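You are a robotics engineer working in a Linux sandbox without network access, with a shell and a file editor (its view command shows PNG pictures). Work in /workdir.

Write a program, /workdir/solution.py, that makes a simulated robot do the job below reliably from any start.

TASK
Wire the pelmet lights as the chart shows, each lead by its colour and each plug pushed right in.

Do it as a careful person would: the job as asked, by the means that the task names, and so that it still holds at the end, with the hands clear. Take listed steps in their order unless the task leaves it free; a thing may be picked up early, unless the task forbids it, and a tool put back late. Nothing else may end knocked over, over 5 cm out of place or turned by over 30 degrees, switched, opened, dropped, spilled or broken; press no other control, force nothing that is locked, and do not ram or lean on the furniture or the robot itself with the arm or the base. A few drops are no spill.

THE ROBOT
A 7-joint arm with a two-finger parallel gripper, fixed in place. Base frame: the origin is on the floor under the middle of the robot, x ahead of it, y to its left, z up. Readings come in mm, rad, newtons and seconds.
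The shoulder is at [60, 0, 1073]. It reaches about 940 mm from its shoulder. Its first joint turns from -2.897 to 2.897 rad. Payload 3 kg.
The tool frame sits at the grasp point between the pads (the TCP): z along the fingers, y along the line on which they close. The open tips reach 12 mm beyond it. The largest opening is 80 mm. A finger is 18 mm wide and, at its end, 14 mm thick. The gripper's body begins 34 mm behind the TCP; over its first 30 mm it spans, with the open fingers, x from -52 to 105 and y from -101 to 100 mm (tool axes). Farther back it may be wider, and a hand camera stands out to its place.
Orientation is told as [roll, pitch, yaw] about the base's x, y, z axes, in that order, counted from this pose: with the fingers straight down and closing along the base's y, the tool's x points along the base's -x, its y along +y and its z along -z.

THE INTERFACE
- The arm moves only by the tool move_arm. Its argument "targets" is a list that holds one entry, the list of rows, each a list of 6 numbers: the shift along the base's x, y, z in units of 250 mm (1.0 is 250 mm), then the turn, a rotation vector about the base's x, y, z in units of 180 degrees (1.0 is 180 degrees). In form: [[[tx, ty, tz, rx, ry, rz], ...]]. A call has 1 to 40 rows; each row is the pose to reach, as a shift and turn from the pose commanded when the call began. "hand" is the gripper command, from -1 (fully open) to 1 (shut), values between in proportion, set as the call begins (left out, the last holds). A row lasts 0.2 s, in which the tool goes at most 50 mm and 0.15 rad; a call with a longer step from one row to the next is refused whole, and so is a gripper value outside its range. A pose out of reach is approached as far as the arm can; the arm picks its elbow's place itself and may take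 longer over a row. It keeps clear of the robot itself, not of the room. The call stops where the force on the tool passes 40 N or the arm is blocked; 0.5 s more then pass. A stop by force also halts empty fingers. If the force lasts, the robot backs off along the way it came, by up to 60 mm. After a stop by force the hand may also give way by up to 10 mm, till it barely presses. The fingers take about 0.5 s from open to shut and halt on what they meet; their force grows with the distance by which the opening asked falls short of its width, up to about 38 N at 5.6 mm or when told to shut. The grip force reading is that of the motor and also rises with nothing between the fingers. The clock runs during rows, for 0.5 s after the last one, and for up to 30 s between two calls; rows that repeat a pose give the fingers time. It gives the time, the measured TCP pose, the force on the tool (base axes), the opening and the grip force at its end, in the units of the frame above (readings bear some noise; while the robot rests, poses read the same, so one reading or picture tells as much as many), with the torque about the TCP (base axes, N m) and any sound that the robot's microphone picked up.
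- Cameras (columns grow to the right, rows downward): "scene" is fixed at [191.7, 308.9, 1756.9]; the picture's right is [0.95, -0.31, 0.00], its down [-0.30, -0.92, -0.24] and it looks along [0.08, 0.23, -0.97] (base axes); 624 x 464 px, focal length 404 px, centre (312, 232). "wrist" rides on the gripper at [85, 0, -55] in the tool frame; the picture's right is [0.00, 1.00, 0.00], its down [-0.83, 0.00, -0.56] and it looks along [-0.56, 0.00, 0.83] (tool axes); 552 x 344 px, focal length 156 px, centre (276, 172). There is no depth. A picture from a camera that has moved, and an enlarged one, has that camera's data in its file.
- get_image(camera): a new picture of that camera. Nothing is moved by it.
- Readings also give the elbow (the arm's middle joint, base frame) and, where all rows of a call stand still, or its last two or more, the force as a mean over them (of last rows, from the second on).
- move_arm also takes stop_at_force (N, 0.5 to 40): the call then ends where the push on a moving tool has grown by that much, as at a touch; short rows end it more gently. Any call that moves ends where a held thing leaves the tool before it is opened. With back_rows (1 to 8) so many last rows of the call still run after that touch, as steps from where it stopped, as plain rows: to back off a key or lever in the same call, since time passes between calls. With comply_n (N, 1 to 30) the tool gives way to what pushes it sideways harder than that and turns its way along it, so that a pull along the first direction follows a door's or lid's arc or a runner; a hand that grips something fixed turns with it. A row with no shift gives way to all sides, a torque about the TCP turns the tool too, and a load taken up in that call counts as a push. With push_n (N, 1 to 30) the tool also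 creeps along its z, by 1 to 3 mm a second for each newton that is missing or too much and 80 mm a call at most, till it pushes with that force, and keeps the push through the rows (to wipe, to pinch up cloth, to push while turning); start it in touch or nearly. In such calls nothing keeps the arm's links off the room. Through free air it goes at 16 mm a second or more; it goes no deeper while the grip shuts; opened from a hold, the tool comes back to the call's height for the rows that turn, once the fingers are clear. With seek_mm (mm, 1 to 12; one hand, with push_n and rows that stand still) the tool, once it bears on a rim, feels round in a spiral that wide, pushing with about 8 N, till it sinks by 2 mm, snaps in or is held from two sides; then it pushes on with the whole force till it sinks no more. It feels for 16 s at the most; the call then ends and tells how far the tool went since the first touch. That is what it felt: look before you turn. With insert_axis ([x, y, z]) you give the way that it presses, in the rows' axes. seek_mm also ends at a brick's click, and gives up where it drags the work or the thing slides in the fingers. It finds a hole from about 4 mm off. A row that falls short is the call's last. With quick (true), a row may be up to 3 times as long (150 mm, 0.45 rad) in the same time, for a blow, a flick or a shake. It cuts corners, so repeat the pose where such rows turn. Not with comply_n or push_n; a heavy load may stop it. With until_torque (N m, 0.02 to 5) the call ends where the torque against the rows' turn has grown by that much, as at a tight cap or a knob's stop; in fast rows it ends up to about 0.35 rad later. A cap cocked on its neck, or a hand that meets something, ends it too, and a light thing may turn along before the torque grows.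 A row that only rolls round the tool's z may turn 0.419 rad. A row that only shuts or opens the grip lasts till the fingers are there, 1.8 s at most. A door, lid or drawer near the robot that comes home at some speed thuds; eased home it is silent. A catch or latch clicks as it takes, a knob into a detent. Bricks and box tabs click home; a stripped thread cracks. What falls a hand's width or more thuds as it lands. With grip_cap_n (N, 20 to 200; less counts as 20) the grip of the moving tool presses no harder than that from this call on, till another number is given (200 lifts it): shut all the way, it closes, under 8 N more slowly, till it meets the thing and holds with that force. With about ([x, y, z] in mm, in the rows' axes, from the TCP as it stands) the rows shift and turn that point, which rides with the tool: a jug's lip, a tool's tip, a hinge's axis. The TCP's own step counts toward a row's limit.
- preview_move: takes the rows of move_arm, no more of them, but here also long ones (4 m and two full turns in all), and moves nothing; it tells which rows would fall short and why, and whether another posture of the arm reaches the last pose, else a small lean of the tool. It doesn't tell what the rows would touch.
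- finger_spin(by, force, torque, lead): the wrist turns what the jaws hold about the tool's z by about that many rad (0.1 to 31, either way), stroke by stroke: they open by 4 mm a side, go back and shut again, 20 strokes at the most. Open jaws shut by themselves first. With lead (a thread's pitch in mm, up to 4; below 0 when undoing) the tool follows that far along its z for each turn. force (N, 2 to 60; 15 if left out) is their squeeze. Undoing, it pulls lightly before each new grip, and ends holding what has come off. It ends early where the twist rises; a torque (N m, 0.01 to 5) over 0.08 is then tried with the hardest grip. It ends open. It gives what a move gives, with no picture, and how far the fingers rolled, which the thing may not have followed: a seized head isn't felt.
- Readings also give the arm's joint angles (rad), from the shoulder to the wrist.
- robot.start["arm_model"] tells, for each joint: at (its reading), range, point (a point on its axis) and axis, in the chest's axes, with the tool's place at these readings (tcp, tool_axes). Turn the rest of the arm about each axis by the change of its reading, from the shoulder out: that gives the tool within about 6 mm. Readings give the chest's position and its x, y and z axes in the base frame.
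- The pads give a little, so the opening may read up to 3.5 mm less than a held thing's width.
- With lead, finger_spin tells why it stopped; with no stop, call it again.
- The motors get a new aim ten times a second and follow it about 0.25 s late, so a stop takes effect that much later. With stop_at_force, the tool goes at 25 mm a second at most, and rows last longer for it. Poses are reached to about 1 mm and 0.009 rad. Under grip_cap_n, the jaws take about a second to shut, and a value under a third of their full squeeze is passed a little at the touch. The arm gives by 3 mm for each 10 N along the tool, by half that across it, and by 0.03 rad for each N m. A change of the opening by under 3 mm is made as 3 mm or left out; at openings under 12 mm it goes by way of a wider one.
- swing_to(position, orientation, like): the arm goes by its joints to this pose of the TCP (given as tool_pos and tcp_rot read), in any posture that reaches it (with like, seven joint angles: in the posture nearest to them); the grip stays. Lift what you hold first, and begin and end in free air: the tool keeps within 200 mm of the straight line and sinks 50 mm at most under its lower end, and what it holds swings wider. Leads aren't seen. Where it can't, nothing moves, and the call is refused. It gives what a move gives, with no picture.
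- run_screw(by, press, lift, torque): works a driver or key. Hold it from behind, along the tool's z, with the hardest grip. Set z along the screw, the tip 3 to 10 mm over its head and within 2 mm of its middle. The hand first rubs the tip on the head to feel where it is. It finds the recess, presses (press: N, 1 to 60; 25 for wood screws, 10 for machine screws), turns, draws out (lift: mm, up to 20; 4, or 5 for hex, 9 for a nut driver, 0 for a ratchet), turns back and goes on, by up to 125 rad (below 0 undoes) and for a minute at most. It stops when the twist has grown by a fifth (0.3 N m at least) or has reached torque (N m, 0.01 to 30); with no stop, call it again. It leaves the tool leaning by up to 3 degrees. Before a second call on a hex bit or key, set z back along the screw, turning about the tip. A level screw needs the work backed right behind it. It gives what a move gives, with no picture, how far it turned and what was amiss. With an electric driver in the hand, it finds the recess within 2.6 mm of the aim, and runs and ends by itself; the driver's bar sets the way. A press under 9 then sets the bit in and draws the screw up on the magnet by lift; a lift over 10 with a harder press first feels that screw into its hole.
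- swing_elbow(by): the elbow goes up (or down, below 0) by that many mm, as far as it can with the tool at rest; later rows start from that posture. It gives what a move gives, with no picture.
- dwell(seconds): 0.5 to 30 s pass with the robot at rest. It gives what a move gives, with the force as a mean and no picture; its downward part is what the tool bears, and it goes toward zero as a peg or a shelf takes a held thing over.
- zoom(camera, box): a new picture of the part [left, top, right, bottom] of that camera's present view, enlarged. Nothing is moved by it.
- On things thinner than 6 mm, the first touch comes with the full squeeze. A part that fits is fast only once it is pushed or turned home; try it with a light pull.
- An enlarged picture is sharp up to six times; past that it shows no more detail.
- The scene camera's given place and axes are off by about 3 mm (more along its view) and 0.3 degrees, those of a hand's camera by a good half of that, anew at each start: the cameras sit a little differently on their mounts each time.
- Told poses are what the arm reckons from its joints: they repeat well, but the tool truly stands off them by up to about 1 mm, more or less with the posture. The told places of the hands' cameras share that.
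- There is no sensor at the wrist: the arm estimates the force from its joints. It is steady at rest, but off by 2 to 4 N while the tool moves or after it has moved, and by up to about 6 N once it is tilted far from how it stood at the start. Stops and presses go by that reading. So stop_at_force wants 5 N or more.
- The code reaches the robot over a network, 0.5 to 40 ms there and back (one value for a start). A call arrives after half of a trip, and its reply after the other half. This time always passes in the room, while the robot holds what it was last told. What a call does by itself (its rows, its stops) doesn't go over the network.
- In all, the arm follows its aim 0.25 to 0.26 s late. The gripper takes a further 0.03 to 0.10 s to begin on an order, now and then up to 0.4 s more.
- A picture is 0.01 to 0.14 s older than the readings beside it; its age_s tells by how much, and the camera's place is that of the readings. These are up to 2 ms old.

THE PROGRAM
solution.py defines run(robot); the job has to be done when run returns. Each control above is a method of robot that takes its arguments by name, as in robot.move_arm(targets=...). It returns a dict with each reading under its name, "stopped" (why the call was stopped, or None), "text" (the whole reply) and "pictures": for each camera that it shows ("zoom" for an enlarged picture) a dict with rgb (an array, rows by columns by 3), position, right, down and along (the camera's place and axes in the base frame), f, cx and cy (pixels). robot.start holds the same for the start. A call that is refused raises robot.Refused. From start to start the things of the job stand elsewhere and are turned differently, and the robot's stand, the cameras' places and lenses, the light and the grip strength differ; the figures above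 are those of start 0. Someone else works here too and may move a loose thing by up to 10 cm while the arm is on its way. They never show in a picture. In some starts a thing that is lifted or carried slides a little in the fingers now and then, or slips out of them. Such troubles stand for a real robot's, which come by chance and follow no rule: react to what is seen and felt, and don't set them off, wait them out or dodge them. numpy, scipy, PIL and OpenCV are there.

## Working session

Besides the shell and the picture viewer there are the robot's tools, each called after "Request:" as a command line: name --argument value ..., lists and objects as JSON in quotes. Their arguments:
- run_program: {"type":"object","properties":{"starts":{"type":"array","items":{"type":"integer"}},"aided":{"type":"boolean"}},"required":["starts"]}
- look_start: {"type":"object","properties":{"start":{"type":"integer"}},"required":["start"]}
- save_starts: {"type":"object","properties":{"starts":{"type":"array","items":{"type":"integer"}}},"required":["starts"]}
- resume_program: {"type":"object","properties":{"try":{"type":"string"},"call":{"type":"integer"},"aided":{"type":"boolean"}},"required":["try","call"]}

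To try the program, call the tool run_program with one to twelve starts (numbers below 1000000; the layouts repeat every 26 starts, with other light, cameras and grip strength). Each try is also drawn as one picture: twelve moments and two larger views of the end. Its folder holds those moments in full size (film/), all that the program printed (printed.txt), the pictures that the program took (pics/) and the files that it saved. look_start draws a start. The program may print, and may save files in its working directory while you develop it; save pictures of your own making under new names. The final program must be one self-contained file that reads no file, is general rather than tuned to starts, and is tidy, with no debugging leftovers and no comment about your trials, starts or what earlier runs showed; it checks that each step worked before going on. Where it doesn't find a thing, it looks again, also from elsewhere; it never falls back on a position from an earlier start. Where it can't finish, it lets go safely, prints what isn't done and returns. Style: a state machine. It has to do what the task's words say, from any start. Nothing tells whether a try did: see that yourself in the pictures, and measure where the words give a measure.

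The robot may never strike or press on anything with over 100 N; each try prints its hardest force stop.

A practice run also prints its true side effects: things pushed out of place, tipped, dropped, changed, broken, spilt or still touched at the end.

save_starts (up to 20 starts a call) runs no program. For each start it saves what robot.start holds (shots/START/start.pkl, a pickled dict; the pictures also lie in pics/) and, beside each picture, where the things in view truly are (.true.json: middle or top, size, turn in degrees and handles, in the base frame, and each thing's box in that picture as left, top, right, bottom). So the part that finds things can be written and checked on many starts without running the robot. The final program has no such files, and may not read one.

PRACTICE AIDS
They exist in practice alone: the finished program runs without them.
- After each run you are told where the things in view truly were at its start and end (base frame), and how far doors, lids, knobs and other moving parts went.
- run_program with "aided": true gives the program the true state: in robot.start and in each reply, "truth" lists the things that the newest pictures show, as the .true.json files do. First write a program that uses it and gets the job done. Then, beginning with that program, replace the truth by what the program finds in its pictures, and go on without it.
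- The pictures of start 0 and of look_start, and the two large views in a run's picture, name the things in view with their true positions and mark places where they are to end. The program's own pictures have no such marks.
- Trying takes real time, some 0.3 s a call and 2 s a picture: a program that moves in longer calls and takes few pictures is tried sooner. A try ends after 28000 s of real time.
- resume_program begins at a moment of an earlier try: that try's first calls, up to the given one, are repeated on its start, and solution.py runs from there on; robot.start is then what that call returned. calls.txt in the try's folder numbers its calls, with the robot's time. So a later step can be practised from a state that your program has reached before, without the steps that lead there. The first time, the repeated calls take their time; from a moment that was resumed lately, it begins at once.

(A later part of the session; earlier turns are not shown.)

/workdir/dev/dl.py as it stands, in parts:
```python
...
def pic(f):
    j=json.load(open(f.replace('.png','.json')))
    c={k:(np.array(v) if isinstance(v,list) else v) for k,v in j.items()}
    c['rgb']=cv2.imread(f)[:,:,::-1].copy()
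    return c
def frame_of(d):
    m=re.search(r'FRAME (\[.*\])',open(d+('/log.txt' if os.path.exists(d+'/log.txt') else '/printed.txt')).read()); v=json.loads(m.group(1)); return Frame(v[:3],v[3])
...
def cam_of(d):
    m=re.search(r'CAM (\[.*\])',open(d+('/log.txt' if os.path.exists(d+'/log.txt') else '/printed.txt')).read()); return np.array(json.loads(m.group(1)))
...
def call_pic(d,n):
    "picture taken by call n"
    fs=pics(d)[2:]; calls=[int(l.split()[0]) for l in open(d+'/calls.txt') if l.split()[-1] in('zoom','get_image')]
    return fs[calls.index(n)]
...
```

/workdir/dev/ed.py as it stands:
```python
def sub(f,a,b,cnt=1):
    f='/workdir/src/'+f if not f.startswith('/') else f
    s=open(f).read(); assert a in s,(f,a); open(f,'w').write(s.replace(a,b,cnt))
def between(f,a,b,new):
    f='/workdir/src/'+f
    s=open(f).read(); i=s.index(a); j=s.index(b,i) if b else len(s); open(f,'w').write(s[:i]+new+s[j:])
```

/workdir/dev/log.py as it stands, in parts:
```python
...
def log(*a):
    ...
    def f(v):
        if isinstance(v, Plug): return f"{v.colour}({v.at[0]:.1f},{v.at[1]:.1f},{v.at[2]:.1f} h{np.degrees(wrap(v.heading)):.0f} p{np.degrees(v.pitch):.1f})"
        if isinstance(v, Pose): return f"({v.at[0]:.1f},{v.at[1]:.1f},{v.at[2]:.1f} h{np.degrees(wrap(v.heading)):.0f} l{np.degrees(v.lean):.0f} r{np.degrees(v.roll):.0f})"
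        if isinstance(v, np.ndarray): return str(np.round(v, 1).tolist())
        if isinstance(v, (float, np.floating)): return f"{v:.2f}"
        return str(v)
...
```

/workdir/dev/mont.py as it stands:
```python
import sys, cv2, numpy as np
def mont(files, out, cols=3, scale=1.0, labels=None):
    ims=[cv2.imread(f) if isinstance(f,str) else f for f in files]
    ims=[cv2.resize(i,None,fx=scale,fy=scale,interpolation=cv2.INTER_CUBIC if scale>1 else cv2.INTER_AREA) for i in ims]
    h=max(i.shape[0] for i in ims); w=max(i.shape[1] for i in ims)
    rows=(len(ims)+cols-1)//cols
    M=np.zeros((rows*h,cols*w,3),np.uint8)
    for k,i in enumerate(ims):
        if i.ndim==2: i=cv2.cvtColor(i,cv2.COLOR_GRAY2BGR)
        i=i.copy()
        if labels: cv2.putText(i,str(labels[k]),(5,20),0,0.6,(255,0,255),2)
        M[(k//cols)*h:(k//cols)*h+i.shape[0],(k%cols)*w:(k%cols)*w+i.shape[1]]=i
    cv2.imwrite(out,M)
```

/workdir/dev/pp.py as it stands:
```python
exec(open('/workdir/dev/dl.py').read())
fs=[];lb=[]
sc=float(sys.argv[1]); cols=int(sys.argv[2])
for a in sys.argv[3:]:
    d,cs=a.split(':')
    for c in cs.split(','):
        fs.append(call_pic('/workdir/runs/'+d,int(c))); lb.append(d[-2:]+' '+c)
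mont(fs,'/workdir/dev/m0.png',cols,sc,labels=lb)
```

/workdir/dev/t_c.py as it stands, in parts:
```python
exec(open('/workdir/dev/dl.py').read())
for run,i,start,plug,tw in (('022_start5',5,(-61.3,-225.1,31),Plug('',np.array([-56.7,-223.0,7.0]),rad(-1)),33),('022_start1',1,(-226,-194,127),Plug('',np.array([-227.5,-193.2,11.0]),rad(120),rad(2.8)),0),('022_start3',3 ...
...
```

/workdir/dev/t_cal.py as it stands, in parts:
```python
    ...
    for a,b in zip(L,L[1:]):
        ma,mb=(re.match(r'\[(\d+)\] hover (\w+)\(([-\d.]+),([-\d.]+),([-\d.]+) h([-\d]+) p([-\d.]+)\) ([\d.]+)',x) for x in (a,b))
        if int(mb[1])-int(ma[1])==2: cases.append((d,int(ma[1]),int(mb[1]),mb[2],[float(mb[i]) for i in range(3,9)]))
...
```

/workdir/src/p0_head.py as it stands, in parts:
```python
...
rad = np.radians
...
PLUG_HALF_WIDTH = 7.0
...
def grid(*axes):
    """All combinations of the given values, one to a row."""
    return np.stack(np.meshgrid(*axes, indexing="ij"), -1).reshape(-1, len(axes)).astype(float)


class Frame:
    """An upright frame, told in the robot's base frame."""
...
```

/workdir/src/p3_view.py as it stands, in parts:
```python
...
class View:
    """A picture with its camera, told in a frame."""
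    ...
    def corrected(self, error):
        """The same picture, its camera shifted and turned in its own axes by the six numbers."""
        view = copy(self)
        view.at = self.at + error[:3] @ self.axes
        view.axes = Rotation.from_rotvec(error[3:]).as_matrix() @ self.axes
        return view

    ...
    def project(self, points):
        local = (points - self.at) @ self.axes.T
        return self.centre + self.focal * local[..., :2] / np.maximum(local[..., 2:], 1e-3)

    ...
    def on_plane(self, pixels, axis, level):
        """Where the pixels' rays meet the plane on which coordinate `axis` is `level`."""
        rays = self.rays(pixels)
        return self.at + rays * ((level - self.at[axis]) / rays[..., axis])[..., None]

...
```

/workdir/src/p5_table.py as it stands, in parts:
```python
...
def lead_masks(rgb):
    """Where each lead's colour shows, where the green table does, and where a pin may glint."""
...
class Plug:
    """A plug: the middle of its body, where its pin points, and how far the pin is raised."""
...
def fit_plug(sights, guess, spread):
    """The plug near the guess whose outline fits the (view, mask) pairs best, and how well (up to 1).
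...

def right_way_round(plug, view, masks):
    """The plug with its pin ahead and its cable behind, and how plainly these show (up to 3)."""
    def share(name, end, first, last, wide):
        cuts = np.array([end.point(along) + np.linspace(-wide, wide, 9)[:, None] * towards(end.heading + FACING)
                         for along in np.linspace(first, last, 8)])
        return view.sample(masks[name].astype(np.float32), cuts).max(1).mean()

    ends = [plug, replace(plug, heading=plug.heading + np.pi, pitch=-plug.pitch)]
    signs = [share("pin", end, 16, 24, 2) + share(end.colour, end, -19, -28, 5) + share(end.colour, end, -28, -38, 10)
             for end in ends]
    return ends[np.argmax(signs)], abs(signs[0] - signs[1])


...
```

```bash
cd /workdir && python3 - <<'EOF'
import re,json
for run in ('022_start3','022_start15','022_start1','022_start5','016_start0','016_start13','016_start18'):
    J={}
    for l in open(f'/workdir/runs/{run}/joints.txt'):
        m=re.search(r'\[.*\]',l)
        if m: J[int(l.split()[0])]=(l.split()[1],json.loads(m.group(0)))
    print('==',run); last=-9
    for l in open(f'/workdir/runs/{run}/log.txt'):
        if 'SWING' in l:
            n=int(l[1:l.index(']')]); prev=max(k for k in J if k<n)
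            ok=(n+1) in J
            if n-last>2: print(n,l.split('SWING')[1].split(')')[0],'prev',[round(v,1) for v in J[prev][1][:3]],'now',[round(v,1) for v in J[n][1][:5]],'usual',l.strip().split('] ')[-1][:26],'' if ok else 'REFUSED')
            last=n
EOF
```

```text
== 022_start3
36  (-55.0,-149.5,436.3 h90 l46 r0 prev [-0.1, -0.7, 0.7] now [-0.5, -0.3, 1.2, 2.2, -0.4] usual [0.8, -0.1, 0.0, 2.1, -0.9 
160  (-61.7,-194.0,523.6 h90 l55 r0 prev [-0.0, -0.8, 0.5] now [-0.3, -0.5, 0.9, 2.2, -0.4] usual [0.8, -0.3, 0.0, 2.1, -1.0 
244  (-176.2,-150.0,438.0 h90 l46 r0 prev [1.7, 0.5, -0.9] now [2.0, 0.4, -1.2, 1.8, -0.4] usual [0.9, 0.2, -0.0, 1.8, -0.9 
257  (188.1,-166.0,200.0 h135 l-7 r0 prev [2.4, -0.6, -2.2] now [2.0, -0.3, -1.7, 2.3, -0.4] usual [0.3, 0.0, -0.0, 2.4, -0.1 
273  (-153.0,-200.0,280.0 h90 l31 r0 prev [0.2, 0.7, 0.5] now [2.1, 0.5, -1.2, 2.1, 0.1] usual [0.9, 0.2, -0.0, 2.0, -0.7 
281  (167.0,-210.0,269.9 h135 l31 r0 prev [0.8, -0.5, -0.4] now [1.2, -0.6, -1.1, 2.8, -0.8] usual [0.4, -0.4, -0.0, 2.8, 0.7 
413  (287.4,-170.0,280.0 h90 l31 r0 prev [-0.2, 0.7, 0.7] now [-2.9, 0.4, 2.8, 2.8, -0.6] usual [0.0, -0.4, 0.0, 2.8, -0.2 REFUSED
430  (134.0,-78.1,200.0 h90 l5 r0 prev [-2.3, -0.6, 2.8] now [-2.2, -0.3, 2.5, 2.2, 0.2] usual [0.3, 0.2, -0.0, 2.2, -0.0 
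== 022_start15
20  (-200.0,-122.0,290.0 h90 l-15 r0 prev [-0.4, 0.3, 1.1] now [-0.2, 0.3, 1.1, 2.0, -0.2] usual [0.9, 0.1, 0.0, 2.0, 0.0,  
114  (-135.1,-76.5,200.0 h90 l4 r0 prev [1.4, 0.7, -0.7] now [1.9, 0.5, -1.2, 2.2, 0.6] usual [0.8, 0.2, 0.0, 2.2, 0.0,  
154  (-68.3,-156.7,596.7 h90 l62 r0 prev [1.4, -0.6, -0.3] now [1.4, -0.8, -0.7, 2.4, -0.9] usual [0.7, -0.7, -0.0, 2.5, 0.3 
157  (340.0,-170.0,598.0 h90 l62 r0 prev [1.0, -0.6, -0.6] now [1.5, -0.3, -1.5, 1.7, 0.6] usual [-0.2, 0.0, 0.0, 1.7, 1.1, 
217  (-340.0,-155.0,638.0 h90 l62 r0 prev [0.0, -0.9, 0.6] now [0.2, -0.8, 0.8, 2.2, 0.5] usual [1.2, -0.5, 0.1, 2.2, -0.7 
222  (8.0,-92.7,244.3 h90 l27 r0 prev [1.4, -0.3, -0.9] now [2.4, -0.1, -1.9, 2.4, -0.0] usual [0.5, 0.0, 0.0, 2.4, 0.5,  
262  (-255.7,-78.8,200.0 h90 l5 r-0 prev [0.3, 0.7, 0.7] now [-0.1, 0.6, 1.2, 2.1, -0.8] usual [1.0, 0.2, -0.0, 2.2, -0.0 
282  (112.8,-179.0,513.8 h90 l54 r0 prev [1.0, -0.9, -0.4] now [1.2, -0.7, -0.8, 2.4, -0.3] usual [0.3, -0.5, -0.1, 2.4, 0.8 
== 022_start1
20  (-200.0,-122.0,290.0 h90 l-15 r0 prev [-0.4, 0.3, 1.0] now [-0.2, 0.3, 1.1, 2.0, -0.2] usual [0.9, 0.1, 0.0, 2.0, 0.0,  
76  (-134.7,-76.7,200.0 h90 l4 r0 prev [2.7, -1.1, -2.0] now [2.6, -0.9, -1.7, 2.1, -1.1] usual [0.8, 0.2, 0.0, 2.2, 0.0,  
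96  (-40.2,-168.6,540.6 h90 l56 r0 prev [1.4, -0.9, -0.4] now [1.4, -0.9, -0.7, 2.5, -0.9] usual [0.7, -0.7, -0.1, 2.5, 0.4 
114  (0.0,-122.0,290.0 h90 l-15 r0 prev [1.1, 0.6, -1.0] now [1.6, 0.3, -1.1, 1.9, 0.2] usual [0.6, 0.2, -0.0, 1.9, -0.1 
265  (-255.1,-80.2,200.0 h90 l5 r-0 prev [-1.6, -0.6, 2.8] now [-1.3, -0.3, 2.3, 2.2, 0.3] usual [1.0, 0.2, -0.0, 2.2, -0.0 
309  (-16.6,-160.2,280.0 h90 l31 r0 prev [0.9, 0.8, -0.7] now [2.9, 0.3, -2.3, 2.6, 1.0] usual [0.6, -0.2, -0.0, 2.7, 0.5 REFUSED
318  (-66.4,-163.1,549.6 h90 l57 r0 prev [2.2, 1.7, -2.6] now [2.2, 1.5, -2.4, 2.4, 1.7] usual [0.7, -0.7, -0.0, 2.5, 0.3 REFUSED
351  (-300.0,-215.0,638.0 h90 l62 r0 prev [0.0, -0.9, 0.5] now [0.3, -1.0, 0.6, 2.4, 0.6] usual [1.1, -0.7, 0.1, 2.4, -0.6 
356  (142.2,-101.0,269.5 h90 l30 r0 prev [1.5, -0.5, -1.1] now [2.1, -0.4, -1.8, 2.3, -0.3] usual [0.3, 0.1, 0.0, 2.3, 0.6,  
== 022_start5
20  (-200.0,-122.0,290.0 h90 l-15 r0 prev [0.1, 0.2, 1.0] now [0.2, -0.2, 1.2, 2.2, 0.1] usual [1.4, -0.1, -0.0, 2.2, -0. 
31  (-254.8,-150.0,280.0 h90 l31 r0 prev [2.1, 0.7, -0.8] now [2.3, -0.6, -0.9, 2.8, -1.1] usual [1.6, -0.4, -0.0, 2.9, 0.0 
37  (102.2,-118.7,470.3 h90 l49 r0 prev [1.7, -0.7, -0.6] now [2.0, -0.5, -1.1, 2.2, 0.2] usual [0.8, -0.2, -0.0, 2.1, 0.9 
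155  (-167.0,-156.0,200.0 h45 l-7 r0 prev [-0.9, -0.5, 2.3] now [0.1, -0.2, 1.2, 2.5, 0.4] usual [1.3, -0.1, 0.0, 2.5, 0.1, 
206  (-272.1,-95.2,264.2 h90 l29 r0 prev [0.5, -0.8, 0.9] now [0.5, -0.5, 1.2, 2.6, 1.1] usual [1.6, -0.2, 0.0, 2.7, -0.0 
258  (-121.6,-130.0,260.0 h90 l33 r0 prev [1.9, -0.8, -0.4] now [2.1, -0.4, -1.0, 2.7, -0.6] usual [1.4, -0.2, -0.1, 2.7, 0.8 
288  (198.1,-201.2,639.0 h90 l62 r0 prev [1.4, -0.7, -0.5] now [1.7, -0.3, -1.0, 1.8, 0.7] usual [0.5, -0.1, -0.0, 1.8, 1.0 
392  (159.8,-170.0,280.0 h90 l31 r0 prev [2.8, -0.8, -2.2] now [2.4, -0.6, -1.7, 2.2, -0.4] usual [0.7, 0.1, 0.0, 2.2, 0.7,  
455  (-93.4,-170.0,280.0 h90 l31 r0 prev [1.5, 1.0, -0.7] now [2.0, -0.6, -1.0, 2.8, -0.6] usual [1.2, -0.4, -0.0, 2.8, 0.6 
== 016_start0
31  (188.7,-150.0,459.0 h90 l46 r0 prev [-0.1, 0.4, 1.0] now [-0.6, 0.3, 1.4, 1.9, 0.5] usual [0.7, 0.1, 0.0, 1.9, 0.8,  
121  (225.2,-175.0,597.0 h90 l62 r0 prev [1.6, -0.5, -0.6] now [1.7, 0.1, -1.2, 1.6, 1.1] usual [0.6, 0.0, 0.0, 1.7, 1.1,  
155  (-275.7,-97.2,261.3 h90 l29 r0 prev [0.7, -0.4, 0.8] now [0.4, -0.2, 1.3, 2.5, 0.6] usual [1.6, -0.1, 0.0, 2.6, -0.0 
185  (-117.5,-130.0,260.0 h90 l33 r0 prev [2.2, -0.7, -0.7] now [2.6, -0.4, -1.5, 2.6, -0.8] usual [1.4, -0.1, -0.0, 2.6, 0.8 
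213  (201.7,-176.7,465.3 h90 l49 r0 prev [2.0, -0.6, -1.0] now [2.4, -0.6, -1.5, 2.0, 0.1] usual [0.6, 0.0, 0.0, 1.9, 0.9,  
242  (0.0,-230.0,638.0 h90 l62 r0 prev [2.1, -0.8, -0.6] now [2.1, -1.1, -0.8, 2.3, -0.6] usual [1.0, -0.6, -0.1, 2.2, 0.9 
310  (-178.2,-151.3,280.0 h90 l31 r0 prev [2.1, -0.1, -0.9] now [2.3, -0.4, -1.0, 2.6, -0.8] usual [1.5, -0.2, -0.0, 2.7, 0.4 
315  (180.6,-190.4,639.3 h90 l62 r0 prev [1.6, -0.5, -0.5] now [1.8, -0.2, -1.0, 1.7, 0.8] usual [0.6, -0.1, -0.0, 1.7, 1.0 
== 016_start13
20  (-200.0,-122.0,290.0 h90 l-15 r0 prev [0.3, 0.4, 0.9] now [0.4, 0.2, 1.1, 2.0, -0.2] usual [1.5, 0.1, -0.0, 2.0, -0.0 
35  (14.5,-134.7,529.2 h90 l55 r0 prev [2.0, -0.8, -0.6] now [2.2, -0.7, -1.0, 2.3, -0.4] usual [1.1, -0.3, -0.0, 2.2, 0.9 
213  (-166.6,-200.0,280.0 h90 l31 r0 prev [2.2, -0.4, -1.1] now [2.3, -0.8, -1.1, 2.7, -1.2] usual [1.4, -0.4, -0.0, 2.8, 0.4 
362  (-270.4,-100.5,266.6 h90 l30 r0 prev [0.6, -0.5, 0.8] now [0.3, -0.3, 1.4, 2.5, 0.9] usual [1.6, -0.1, 0.0, 2.6, -0.0 
405  (-121.0,-130.0,260.0 h90 l33 r0 prev [2.2, -0.7, -0.7] now [2.6, -0.4, -1.4, 2.6, -0.9] usual [1.4, -0.1, -0.0, 2.6, 0.8 
== 016_start18
58  (-265.6,-102.7,271.3 h90 l30 r0 prev [0.6, -0.6, 0.8] now [0.3, -0.4, 1.3, 2.5, 1.0] usual [1.6, -0.1, -0.0, 2.6, -0. 
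87  (-117.1,-130.0,260.0 h90 l33 r0 prev [2.3, -0.7, -0.8] now [2.6, -0.5, -1.5, 2.5, -1.0] usual [1.4, -0.1, -0.0, 2.6, 0.8 
148  (-87.7,-130.0,260.0 h90 l33 r0 prev [1.8, -0.5, -0.6] now [2.4, -0.2, -1.2, 2.6, 0.2] usual [1.3, -0.1, -0.0, 2.5, 0.8 
176  (-35.2,-156.7,524.7 h90 l55 r0 prev [2.1, -0.8, -0.6] now [2.2, -0.9, -1.0, 2.4, -0.8] usual [1.2, -0.5, -0.1, 2.4, 0.8 
222  (107.5,-210.0,339.0 h90 l37 r0 prev [1.7, -0.7, -0.6] now [2.0, -0.4, -1.2, 2.4, 0.2] usual [0.8, -0.1, -0.0, 2.3, 0.8 
406  (-31.1,-150.0,280.0 h90 l31 r0 prev [0.7, 0.8, 0.1] now [-0.8, 0.4, 1.8, 2.5, -0.4] usual [1.1, -0.1, -0.0, 2.5, 0.7 
```

```bash
cd /workdir && cat > dev/hov.py <<'EOF'
exec(open('/workdir/dev/dl.py').read())
def hovers(runs):
    out=[]
    for run in runs:
        d='/workdir/runs/'+run; F=frame_of(d); ce=cam_of(d); plugs=[]; cur=None
        for l in open(d+'/log.txt'):
            n=int(l[1:l.index(']')])
            if 'SURVEY' in l:
                plugs=[Plug(m[0],np.array([float(v) for v in m[1:4]]),rad(float(m[4]))) for m in re.findall(r'(\w+)\(([-\d.]+),([-\d.]+),([-\d.]+) h([-\d]+)',l)]
            m=re.search(r'PLAN (\w+) \(([-\d.]+),([-\d.]+).*slack 0.00',l)
            if m:
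                at=np.array([float(m[2]),float(m[3]),7]); cur=dict(run=run,guess=min((p for p in plugs if p.colour==m[1]),key=lambda p:np.linalg.norm(p.at-at)),views=[],calls=[],truth=None); out.append(cur)
            if ' hover ' in l: cur['views'].append(View(pic(call_pic(d,n)),F).corrected(ce)); cur['calls'].append(n)
            m=re.search(r'lies (\[.*\]) tilt (\d+)',l)
            if m: cur['truth']=(np.array(json.loads(m[1]))+[0,0,1.8],int(m[2])-90)
    return out
EOF
cat > dev/t_h3.py <<'EOF'
exec(open('/workdir/dev/hov.py').read())
H=hovers(['022_start3','022_start15','022_start1','022_start5'])
def first(view,mask,plug):
    fits=[fit_plug([(view,mask)],replace(plug,at=plug.at+dip/5*Z,pitch=-rad(dip)),(3,3,0,rad(6),0)) for dip in (0,10,20,30,40)]
    return sorted(fits,key=lambda f:-f[1]+0.03*abs(f[0].pitch))
for h in H:
    g=h['guess']; M=[lead_masks(v.rgb) for v in h['views']]; S=[(v,m[g.colour]) for v,m in zip(h['views'],M)]
    if h['truth'] is None: continue
    T,tp=h['truth']; fits=first(*S[0],g); p,m=fits[0]
    e=lambda p:(p.at-T)@Frame(yaw=p.heading).axes
    s=f"{h['run'][9:]:>2} {h['calls'][0]} {g.colour:6} true z{T[2]:.0f} p{tp:3d} | 1st {np.round(e(p),0)} p{np.degrees(p.pitch):.0f} m{m:.2f}"
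    if len(S)>1:
        q,m=max((fit_plug(S,f[0],(2,1,2,rad(3),rad(4))) for f in fits[:2]),key=lambda f:f[1])
        s+=f" | 2nd {np.round(e(q),1)} p{np.degrees(q.pitch):.0f} m{m:.2f}"
    print(s)
EOF
time python3 dev/t_h3.py
```

```text
Traceback (most recent call last):
  File "/workdir/dev/t_h3.py", line 2, in <module>
    H=hovers(['022_start3','022_start15','022_start1','022_start5'])
  File "<string>", line 13, in hovers
  File "<string>", line 46, in call_pic
ValueError: 440 is not in list

real	0m0.649s
user	0m0.727s
sys	0m0.069s
```

```bash
cd /workdir && python3 - <<'EOF'
exec(open('/workdir/dev/ed.py').read())
sub('/workdir/dev/dl.py',"calls=[int(l.split()[0]) for l in open(d+'/calls.txt') if l.split()[-1] in('zoom','get_image')]","calls=[int(l.split()[0]) for l in open(d+'/joints.txt') if l.split()[1] in('zoom','get_image')]")
EOF
time python3 dev/t_h3.py
```

```text
 3 25 black  true z7 p  0 | 1st [-1. -0.  2.] p-10 m0.90 | 2nd [ 1.4 -0.2 -1.7] p2 m0.88
 3 59 black  true z8 p -4 | 1st [ 2. -0. -1.] p0 m0.94 | 2nd [ 2.5  0.  -1.5] p-0 m0.85
 3 75 black  true z8 p -4 | 1st [ 1. -0. -1.] p0 m0.94 | 2nd [ 1.4  0.1 -0.2] p-6 m0.77
 3 119 black  true z13 p-29 | 1st [ 1. -0.  0.] p-30 m0.91 | 2nd [ 3.5 -0.5 -2.2] p-29 m0.92
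 3 149 blue   true z7 p  0 | 1st [-1.  1.  0.] p0 m0.91 | 2nd [-2.6  0.4  1.4] p-1 m0.92
 3 185 blue   true z10 p -7 | 1st [ 4. -0.  1.] p-20 m0.84
 3 199 blue   true z10 p -7 | 1st [ 4. -0.  1.] p-20 m0.84 | 2nd [-4.9 -0.2  6.2] p-15 m0.90
 3 267 red    true z7 p  0 | 1st [ 3. -3.  2.] p-10 m0.85 | 2nd [ 1.9 -1.4  0.5] p1 m0.84
 3 298 red    true z14 p-31 | 1st [ 2. -1. -1.] p-30 m0.92
 3 372 yellow true z7 p  0 | 1st [1. 0. 0.] p0 m0.91 | 2nd [0.9 0.  0.3] p-1 m0.90
 3 407 yellow true z7 p  0 | 1st [-1.  1.  0.] p0 m0.93 | 2nd [-2.9  1.   1.5] p-1 m0.91
 3 440 red    true z12 p-22 | 1st [ 1. -1. -1.] p-20 m0.96 | 2nd [-2.5 -2.   2.4] p-23 m0.96
 3 497 red    true z10 p -8 | 1st [ 2. -0. -3.] p0 m0.92 | 2nd [-1.   0.3  0. ] p-7 m0.92
15 25 black  true z7 p  0 | 1st [-1. -0.  0.] p0 m0.92 | 2nd [ 0.8 -0.2 -0.6] p1 m0.92
15 79 black  true z7 p  0 | 1st [ 1. -0.  0.] p0 m0.94 | 2nd [2.4 0.1 0. ] p0 m0.87
15 94 black  true z7 p  0 | 1st [1. 0. 0.] p0 m0.91 | 2nd [ 3.2  0.1 -0.6] p1 m0.89
15 207 blue   true z7 p  0 | 1st [1. 1. 0.] p0 m0.93 | 2nd [0.4 0.3 1.2] p-1 m0.93
15 243 blue   true z7 p  0 | 1st [-0. -1.  0.] p0 m0.92 | 2nd [-1.6 -0.9  1.2] p-1 m0.91
15 272 yellow true z7 p  0 | 1st [1. 0. 0.] p0 m0.93 | 2nd [0.4 0.6 1.1] p-0 m0.91
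15 306 yellow true z10 p-15 | 1st [ 1. -0. -1.] p-10 m0.92
15 319 yellow true z10 p-15 | 1st [ 1. -0. -1.] p-10 m0.93 | 2nd [-1.9 -0.3  1.9] p-15 m0.90
15 376 red    true z8 p  0 | 1st [ 1. -2. -1.] p0 m0.88 | 2nd [-2.2 -2.1  1.9] p-2 m0.91
15 409 red    true z7 p  0 | 1st [-1. -1.  0.] p0 m0.88 | 2nd [-1.6 -0.8  1.1] p1 m0.91
 1 25 black  true z7 p  0 | 1st [-1. -1. -0.] p0 m0.90 | 2nd [ 1.7 -1.2 -1.9] p2 m0.89
 1 57 black  true z7 p  0 | 1st [ 0.  0. -0.] p0 m0.92 | 2nd [ 1.1  0.6 -0.6] p2 m0.91
 1 86 yellow true z7 p  0 | 1st [ 1.  0. -0.] p0 m0.93 | 2nd [-0.6 -0.3  0.9] p0 m0.93
 1 144 yellow true z7 p  0 | 1st [-1. -1. -0.] p0 m0.94 | 2nd [-1.3 -0.8  0.4] p-0 m0.90
 1 172 blue   true z7 p  0 | 1st [-0. -1. -0.] p0 m0.92 | 2nd [-0.7 -1.   0.2] p-0 m0.83
 1 230 blue   true z12 p-25 | 1st [-1.  0.  1.] p-30 m0.65 | 2nd [ 18.7   2.3 -15.6] p-17 m0.24
 1 245 blue   true z12 p-25 | 1st [ 1. -4.  1.] p-30 m0.90 | 2nd [ 0.  -1.3  1. ] p-28 m0.73
 1 303 red    true z7 p  0 | 1st [ 1.  0. -0.] p0 m0.93 | 2nd [-0.8  1.4  1.6] p-1 m0.93
 1 341 red    true z9 p  0 | 1st [ 2.  0. -2.] p0 m0.88 | 2nd [-0.5 -0.5  1.2] p-1 m0.81
 1 400 red    true z9 p  0 | 1st [ 3. -0. -2.] p0 m0.88
 1 413 red    true z9 p  0 | 1st [ 3. -0. -2.] p0 m0.88
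 1 459 red    true z8 p  3 | 1st [ 2.  1. -1.] p0 m0.89 | 2nd [ 0.8  0.1 -0.1] p4 m0.89
 5 25 yellow true z7 p  0 | 1st [ 1. -2.  0.] p0 m0.88 | 2nd [ 0.1 -1.5  0.6] p1 m0.88
 5 106 yellow true z11 p-15 | 1st [1. 0. 0.] p-20 m0.92 | 2nd [-3.   0.5  2.4] p-17 m0.91
 5 193 blue   true z7 p  0 | 1st [-0. -1.  0.] p0 m0.91 | 2nd [-2.2 -1.1  1.7] p-1 m0.93
 5 250 blue   true z11 p-18 | 1st [ 1. -2.  0.] p-20 m0.95 | 2nd [-1.8 -2.8  2.1] p-19 m0.96
 5 279 black  true z13 p-16 | 1st [ 1.  1. -2.] p-20 m0.62 | 2nd [-1.5  1.2  6.1] p-35 m0.63
 5 310 red    true z7 p  0 | 1st [ 0. -2.  0.] p0 m0.93
 5 353 red    true z10 p-11 | 1st [ 2.  1. -3.] p0 m0.92 | 2nd [-0.8  1.2  0.4] p-11 m0.92
 5 386 red    true z9 p  0 | 1st [ 0. -0. -2.] p0 m0.88 | 2nd [ 0.2 -0.1 -1.2] p4 m0.89
 5 415 black  true z11 p-17 | 1st [ 0. -2. -2.] p-10 m0.75 | 2nd [ 2.1 -0.8 -2.3] p-17 m0.75
 5 449 black  true z7 p  0 | 1st [ 0. -1.  0.] p0 m0.91 | 2nd [ 0.6 -1.3  0. ] p-1 m0.91
real	0m11.420s
user	0m11.399s
sys	0m0.109s
```

```bash
cd /workdir && cat > dev/t_h3.py <<'EOF'
exec(open('/workdir/dev/hov.py').read())
H=hovers(['022_start3','022_start15','022_start1','022_start5'])
def resting(sights,plug,dips,lifts,w):
    fits=[]
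    for dip,lift in grid(dips,lifts):
        view=sights[0][0]
        at=view.on_plane(view.project(plug.at),2,PLUG_HALF_WIDTH+abs(dip)/5+lift)
        fit,match=fit_plug(sights,replace(plug,at=at,pitch=-rad(dip)),(3,2,0,rad(5),0))
        fits.append((match-w*lift-abs(dip)/2000,fit,match))
    return max(fits,key=lambda f:f[0])[1:]
E=[]
for h in H:
    g=h['guess']; M=[lead_masks(v.rgb) for v in h['views']]; S=[(v,m[g.colour]) for v,m in zip(h['views'],M)]
    if h['truth'] is None: continue
    T,tp=h['truth']; p,m=resting(S[:1],g,(0,10,20,30,40),(0,),0)
    e=lambda p:(p.at-T)@Frame(yaw=p.heading).axes
    s=f"{h['run'][9:]:>2} {h['calls'][0]} {g.colour:6} true z{T[2]:.0f} p{tp:3d} | 1st {np.round(e(p),0)} p{np.degrees(p.pitch):.0f} m{m:.2f}"
    if len(S)>1:
        d=-np.degrees(p.pitch)
        q,m=resting(S,p,d+np.arange(-10,11,5),(0,3),float(sys.argv[1]))
        s+=f" | 2nd {np.round(e(q),1)} p{np.degrees(q.pitch):.0f} m{m:.2f}"
        if m>0.5: E.append(np.r_[e(q),np.degrees(q.pitch)-tp])
    if len(sys.argv)>2: print(s)
E=np.array(E); print(E.mean(0).round(1),E.std(0).round(1),np.abs(E).max(0).round(1))
EOF
time python3 dev/t_h3.py 0.012 v; python3 dev/t_h3.py 0.03
```

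```text
 3 25 black  true z7 p  0 | 1st [-1. -0.  2.] p-10 m0.90 | 2nd [-4.5 -0.2  3. ] p0 m0.92
 3 59 black  true z8 p -4 | 1st [ 2. -0. -1.] p0 m0.94 | 2nd [ 1.8  0.1 -1. ] p0 m0.85
 3 75 black  true z8 p -4 | 1st [ 1. -0. -1.] p0 m0.94 | 2nd [ 0.7 -0.   0. ] p-5 m0.79
 3 119 black  true z13 p-29 | 1st [ 1. -0.  0.] p-30 m0.92 | 2nd [ 1.3 -0.5  0. ] p-30 m0.92
 3 149 blue   true z7 p  0 | 1st [-1.  1.  0.] p0 m0.92 | 2nd [-3.1  0.6  1. ] p5 m0.92
 3 185 blue   true z10 p -7 | 1st [ 4. -0.  1.] p-20 m0.84
 3 199 blue   true z10 p -7 | 1st [ 3. -0. -1.] p-10 m0.87 | 2nd [ 0.1 -0.4  1. ] p-5 m0.89
 3 267 red    true z7 p  0 | 1st [ 2. -3.  2.] p-10 m0.85 | 2nd [ 2.2 -1.9  1. ] p-5 m0.84
 3 298 red    true z14 p-31 | 1st [ 2. -1. -1.] p-30 m0.92
 3 372 yellow true z7 p  0 | 1st [ 1.  0. -0.] p0 m0.91 | 2nd [1.3 0.  0. ] p0 m0.89
 3 407 yellow true z7 p  0 | 1st [-1.  1.  0.] p0 m0.89 | 2nd [-4.4  0.9  2. ] p10 m0.92
 3 440 red    true z12 p-22 | 1st [ 1. -1. -1.] p-20 m0.96 | 2nd [ 0.8 -0.6 -1. ] p-20 m0.96
 3 497 red    true z10 p -8 | 1st [ 2. -0. -3.] p0 m0.92 | 2nd [ 1.9  0.1 -2. ] p-5 m0.88
15 25 black  true z7 p  0 | 1st [-0. -0.  0.] p0 m0.92 | 2nd [-1.6 -0.1  1.4] p-5 m0.92
15 79 black  true z7 p  0 | 1st [ 2. -0.  0.] p0 m0.90 | 2nd [-3.4 -0.1  3.4] p0 m0.92
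15 94 black  true z7 p  0 | 1st [1. 0. 0.] p0 m0.90 | 2nd [0.5 0.  1.4] p5 m0.93
15 207 blue   true z7 p  0 | 1st [1. 1. 0.] p0 m0.93 | 2nd [-0.   0.2  1.4] p5 m0.93
15 243 blue   true z7 p  0 | 1st [-0. -1.  0.] p0 m0.90 | 2nd [-2.6 -0.9  1.4] p5 m0.91
15 272 yellow true z7 p  0 | 1st [1. 0. 0.] p0 m0.94 | 2nd [-0.5  0.5  1.4] p5 m0.91
15 306 yellow true z10 p-15 | 1st [ 1. -0. -1.] p-10 m0.93
15 319 yellow true z10 p-15 | 1st [ 1. -0. -1.] p-10 m0.93 | 2nd [ 1.1 -0.4 -0.6] p-10 m0.91
15 376 red    true z8 p  0 | 1st [ 1. -2. -1.] p0 m0.88 | 2nd [-0.8 -1.9  0.4] p5 m0.91
15 409 red    true z7 p  0 | 1st [-1. -1.  0.] p0 m0.90 | 2nd [-2.5 -0.8  1.4] p5 m0.91
 1 25 black  true z7 p  0 | 1st [-0. -1. -0.] p0 m0.91 | 2nd [-0.7 -1.4 -0.1] p0 m0.92
 1 57 black  true z7 p  0 | 1st [ 0.  1. -0.] p0 m0.94 | 2nd [-2.   0.6  0.9] p5 m0.93
 1 86 yellow true z7 p  0 | 1st [ 1.  0. -0.] p0 m0.93 | 2nd [ 0.9  0.5 -0.1] p0 m0.93
 1 144 yellow true z7 p  0 | 1st [-1. -1. -0.] p0 m0.94 | 2nd [-0.2 -1.1 -0.1] p0 m0.92
 1 172 blue   true z7 p  0 | 1st [-0. -1. -0.] p0 m0.92 | 2nd [-0.7 -1.   0.9] p-5 m0.83
 1 230 blue   true z12 p-25 | 1st [-1.  3.  1.] p-30 m0.65 | 2nd [-6.7  0.2  2.9] p-40 m0.47
 1 245 blue   true z12 p-25 | 1st [ 1. -4.  1.] p-30 m0.95 | 2nd [ 0.8  0.5 -1.1] p-20 m0.73
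 1 303 red    true z7 p  0 | 1st [ 1.  0. -0.] p0 m0.93 | 2nd [0.4 0.8 0.9] p-5 m0.93
 1 341 red    true z9 p  0 | 1st [ 2.  0. -2.] p0 m0.88 | 2nd [-0.2 -0.3  0.9] p0 m0.83
 1 400 red    true z9 p  0 | 1st [ 3. -0. -2.] p0 m0.88
 1 413 red    true z9 p  0 | 1st [ 3. -0. -2.] p0 m0.88
 1 459 red    true z8 p  3 | 1st [ 2.  1. -1.] p0 m0.89 | 2nd [-0.4 -0.4  0.9] p10 m0.92
 5 25 yellow true z7 p  0 | 1st [ 1. -1.  0.] p0 m0.88 | 2nd [ 0.8 -1.2  0.1] p0 m0.88
 5 106 yellow true z11 p-15 | 1st [ 1.  1. -2.] p-10 m0.93 | 2nd [ 1.3  0.5 -1.9] p-10 m0.92
 5 193 blue   true z7 p  0 | 1st [-0. -1.  0.] p0 m0.91 | 2nd [-2.3 -1.2  1.1] p5 m0.91
 5 250 blue   true z11 p-18 | 1st [ 1. -2.  0.] p-20 m0.96 | 2nd [ 1.8 -0.8 -1.9] p-10 m0.97
 5 279 black  true z13 p-16 | 1st [ 0.  1. -2.] p-20 m0.63 | 2nd [-1.2  1.6  2.1] p-25 m0.62
 5 310 red    true z7 p  0 | 1st [ 0. -2.  0.] p0 m0.93
 5 353 red    true z10 p-11 | 1st [ 2.  1. -3.] p0 m0.93 | 2nd [ 1.3  0.8 -1.9] p-5 m0.91
 5 386 red    true z9 p  0 | 1st [ 0. -0. -2.] p0 m0.88 | 2nd [-0.3  0.  -0.9] p5 m0.89
 5 415 black  true z11 p-17 | 1st [-1. -0.  0.] p-20 m0.79 | 2nd [ 0.2 -0.4 -0.9] p-15 m0.78
 5 449 black  true z7 p  0 | 1st [-0. -1.  0.] p0 m0.94 | 2nd [-1.9 -1.5  1.1] p5 m0.93
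[-0.4 -0.2  0.4  2.2] [1.7 0.8 1.3 4.1] [ 4.5  1.9  3.4 10. ]
[ 0.1 -0.2  0.   2.2] [1.9 0.8 1.2 4. ] [ 5.   2.   2.9 10. ]
real	0m9.414s
user	0m9.463s
sys	0m0.129s
```

```bash
cd /workdir && python3 - <<'EOF'
exec(open('/workdir/dev/ed.py').read())
sub('p5_table.py','''def right_way_round(plug, view, masks):''','''def resting_height(pitch):
    """The height of a plug's middle when one end lies on the table and the cable holds up the other."""
    return PLUG_HALF_WIDTH + 11.5 * abs(pitch)


def lying_plug(sights, guess):
    """The plug near the guess that fits the (view, mask) pairs best, and how well.

    One view can't tell height from pitch, and two tell the height only roughly. So the plug is taken to
    rest on the table, unless it shows plainly above that.
    """
    def resting(plug, pitch, spread):
        view = sights[-1][0]
        at = view.on_plane(view.project(plug.at), 2, resting_height(pitch))
        return fit_plug(sights, replace(plug, at=at, pitch=pitch), spread)

    if len(sights) == 1:
        fits = [resting(guess, -dip, (3, 3, 0, rad(6), 0)) for dip in rad([0, 10, 20, 30, 40])]
        return max(fits, key=lambda fit: fit[1] + 0.03 * fit[0].pitch)
    plug, match = fit_plug(sights, guess, (2, 1, 2, rad(3), rad(4)))
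    pitch = plug.pitch * (abs(plug.pitch) > rad(4.5))
    return resting(plug, pitch, (2, 1, 0, rad(3), 0)) if plug.at[2] < resting_height(pitch) + 3 else (plug, match)


def right_way_round(plug, view, masks):''')
EOF
cat > dev/t_h3.py <<'EOF'
exec(open('/workdir/dev/hov.py').read())
H=hovers([a for a in sys.argv[1:] if a!='v'])
E=[]
for h in H:
    g=h['guess']; M=[lead_masks(v.rgb) for v in h['views']]; S=[(v,m[g.colour]) for v,m in zip(h['views'],M)]
    if h['truth'] is None: continue
    T,tp=h['truth']; p,m=lying_plug(S[:1],g)
    e=lambda p:(p.at-T)@Frame(yaw=p.heading).axes
    t,sure=right_way_round(p,S[0][0],M[0])
    s=f"{h['run'][9:]:>2} {h['calls'][0]} {g.colour:6} true z{T[2]:.0f} p{tp:3d} | 1st {np.round(e(p),0)} p{np.degrees(p.pitch):.0f} m{m:.2f} {'FLIP' if t is not p else ''} {sure:.1f}"
    bad=t is not p or m<0.7
    if len(S)>1:
        q,m=lying_plug(S,p)
        s+=f" | 2nd {np.round(e(q),1)} p{np.degrees(q.pitch):.0f} m{m:.2f}"
        if m>0.5: E.append(np.r_[e(q),np.degrees(q.pitch)-tp])
        bad|=m<0.7 or np.abs(e(q)).max()>2.2 or abs(np.degrees(q.pitch)-tp)>5
    if bad or 'v' in sys.argv: print(s)
E=np.array(E); print(len(E),E.mean(0).round(1),E.std(0).round(1),np.abs(E).max(0).round(1))
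EOF
time python3 dev/t_h3.py 022_start3 022_start15 022_start1 022_start5; python3 dev/pp.py 0.8 3 022_start1:230,232,245,247 022_start5:279,281 022_start3:199,201,61
```

```text
 3 199 blue   true z10 p -7 | 1st [ 4. -0.  1.] p-20 m0.84  0.1 | 2nd [-4.9 -0.2  6.2] p-15 m0.90
 1 230 blue   true z12 p-25 | 1st [-1.  0.  1.] p-30 m0.66  0.0 | 2nd [ 3.   3.3 -1.5] p-18 m0.25
 1 459 red    true z8 p  3 | 1st [ 2.  1. -1.] p0 m0.89  1.6 | 2nd [ 2.2  0.7 -1.1] p0 m0.89
 5 279 black  true z13 p-16 | 1st [ 0.  1. -2.] p-20 m0.63  2.2 | 2nd [-1.5  0.6  7.9] p-32 m0.63
38 [ 0.3 -0.3  0.3 -0.9] [1.2 0.8 1.7 3.1] [ 4.9  2.1  7.9 16.4]
real	0m7.261s
user	0m7.403s
sys	0m0.064s
```

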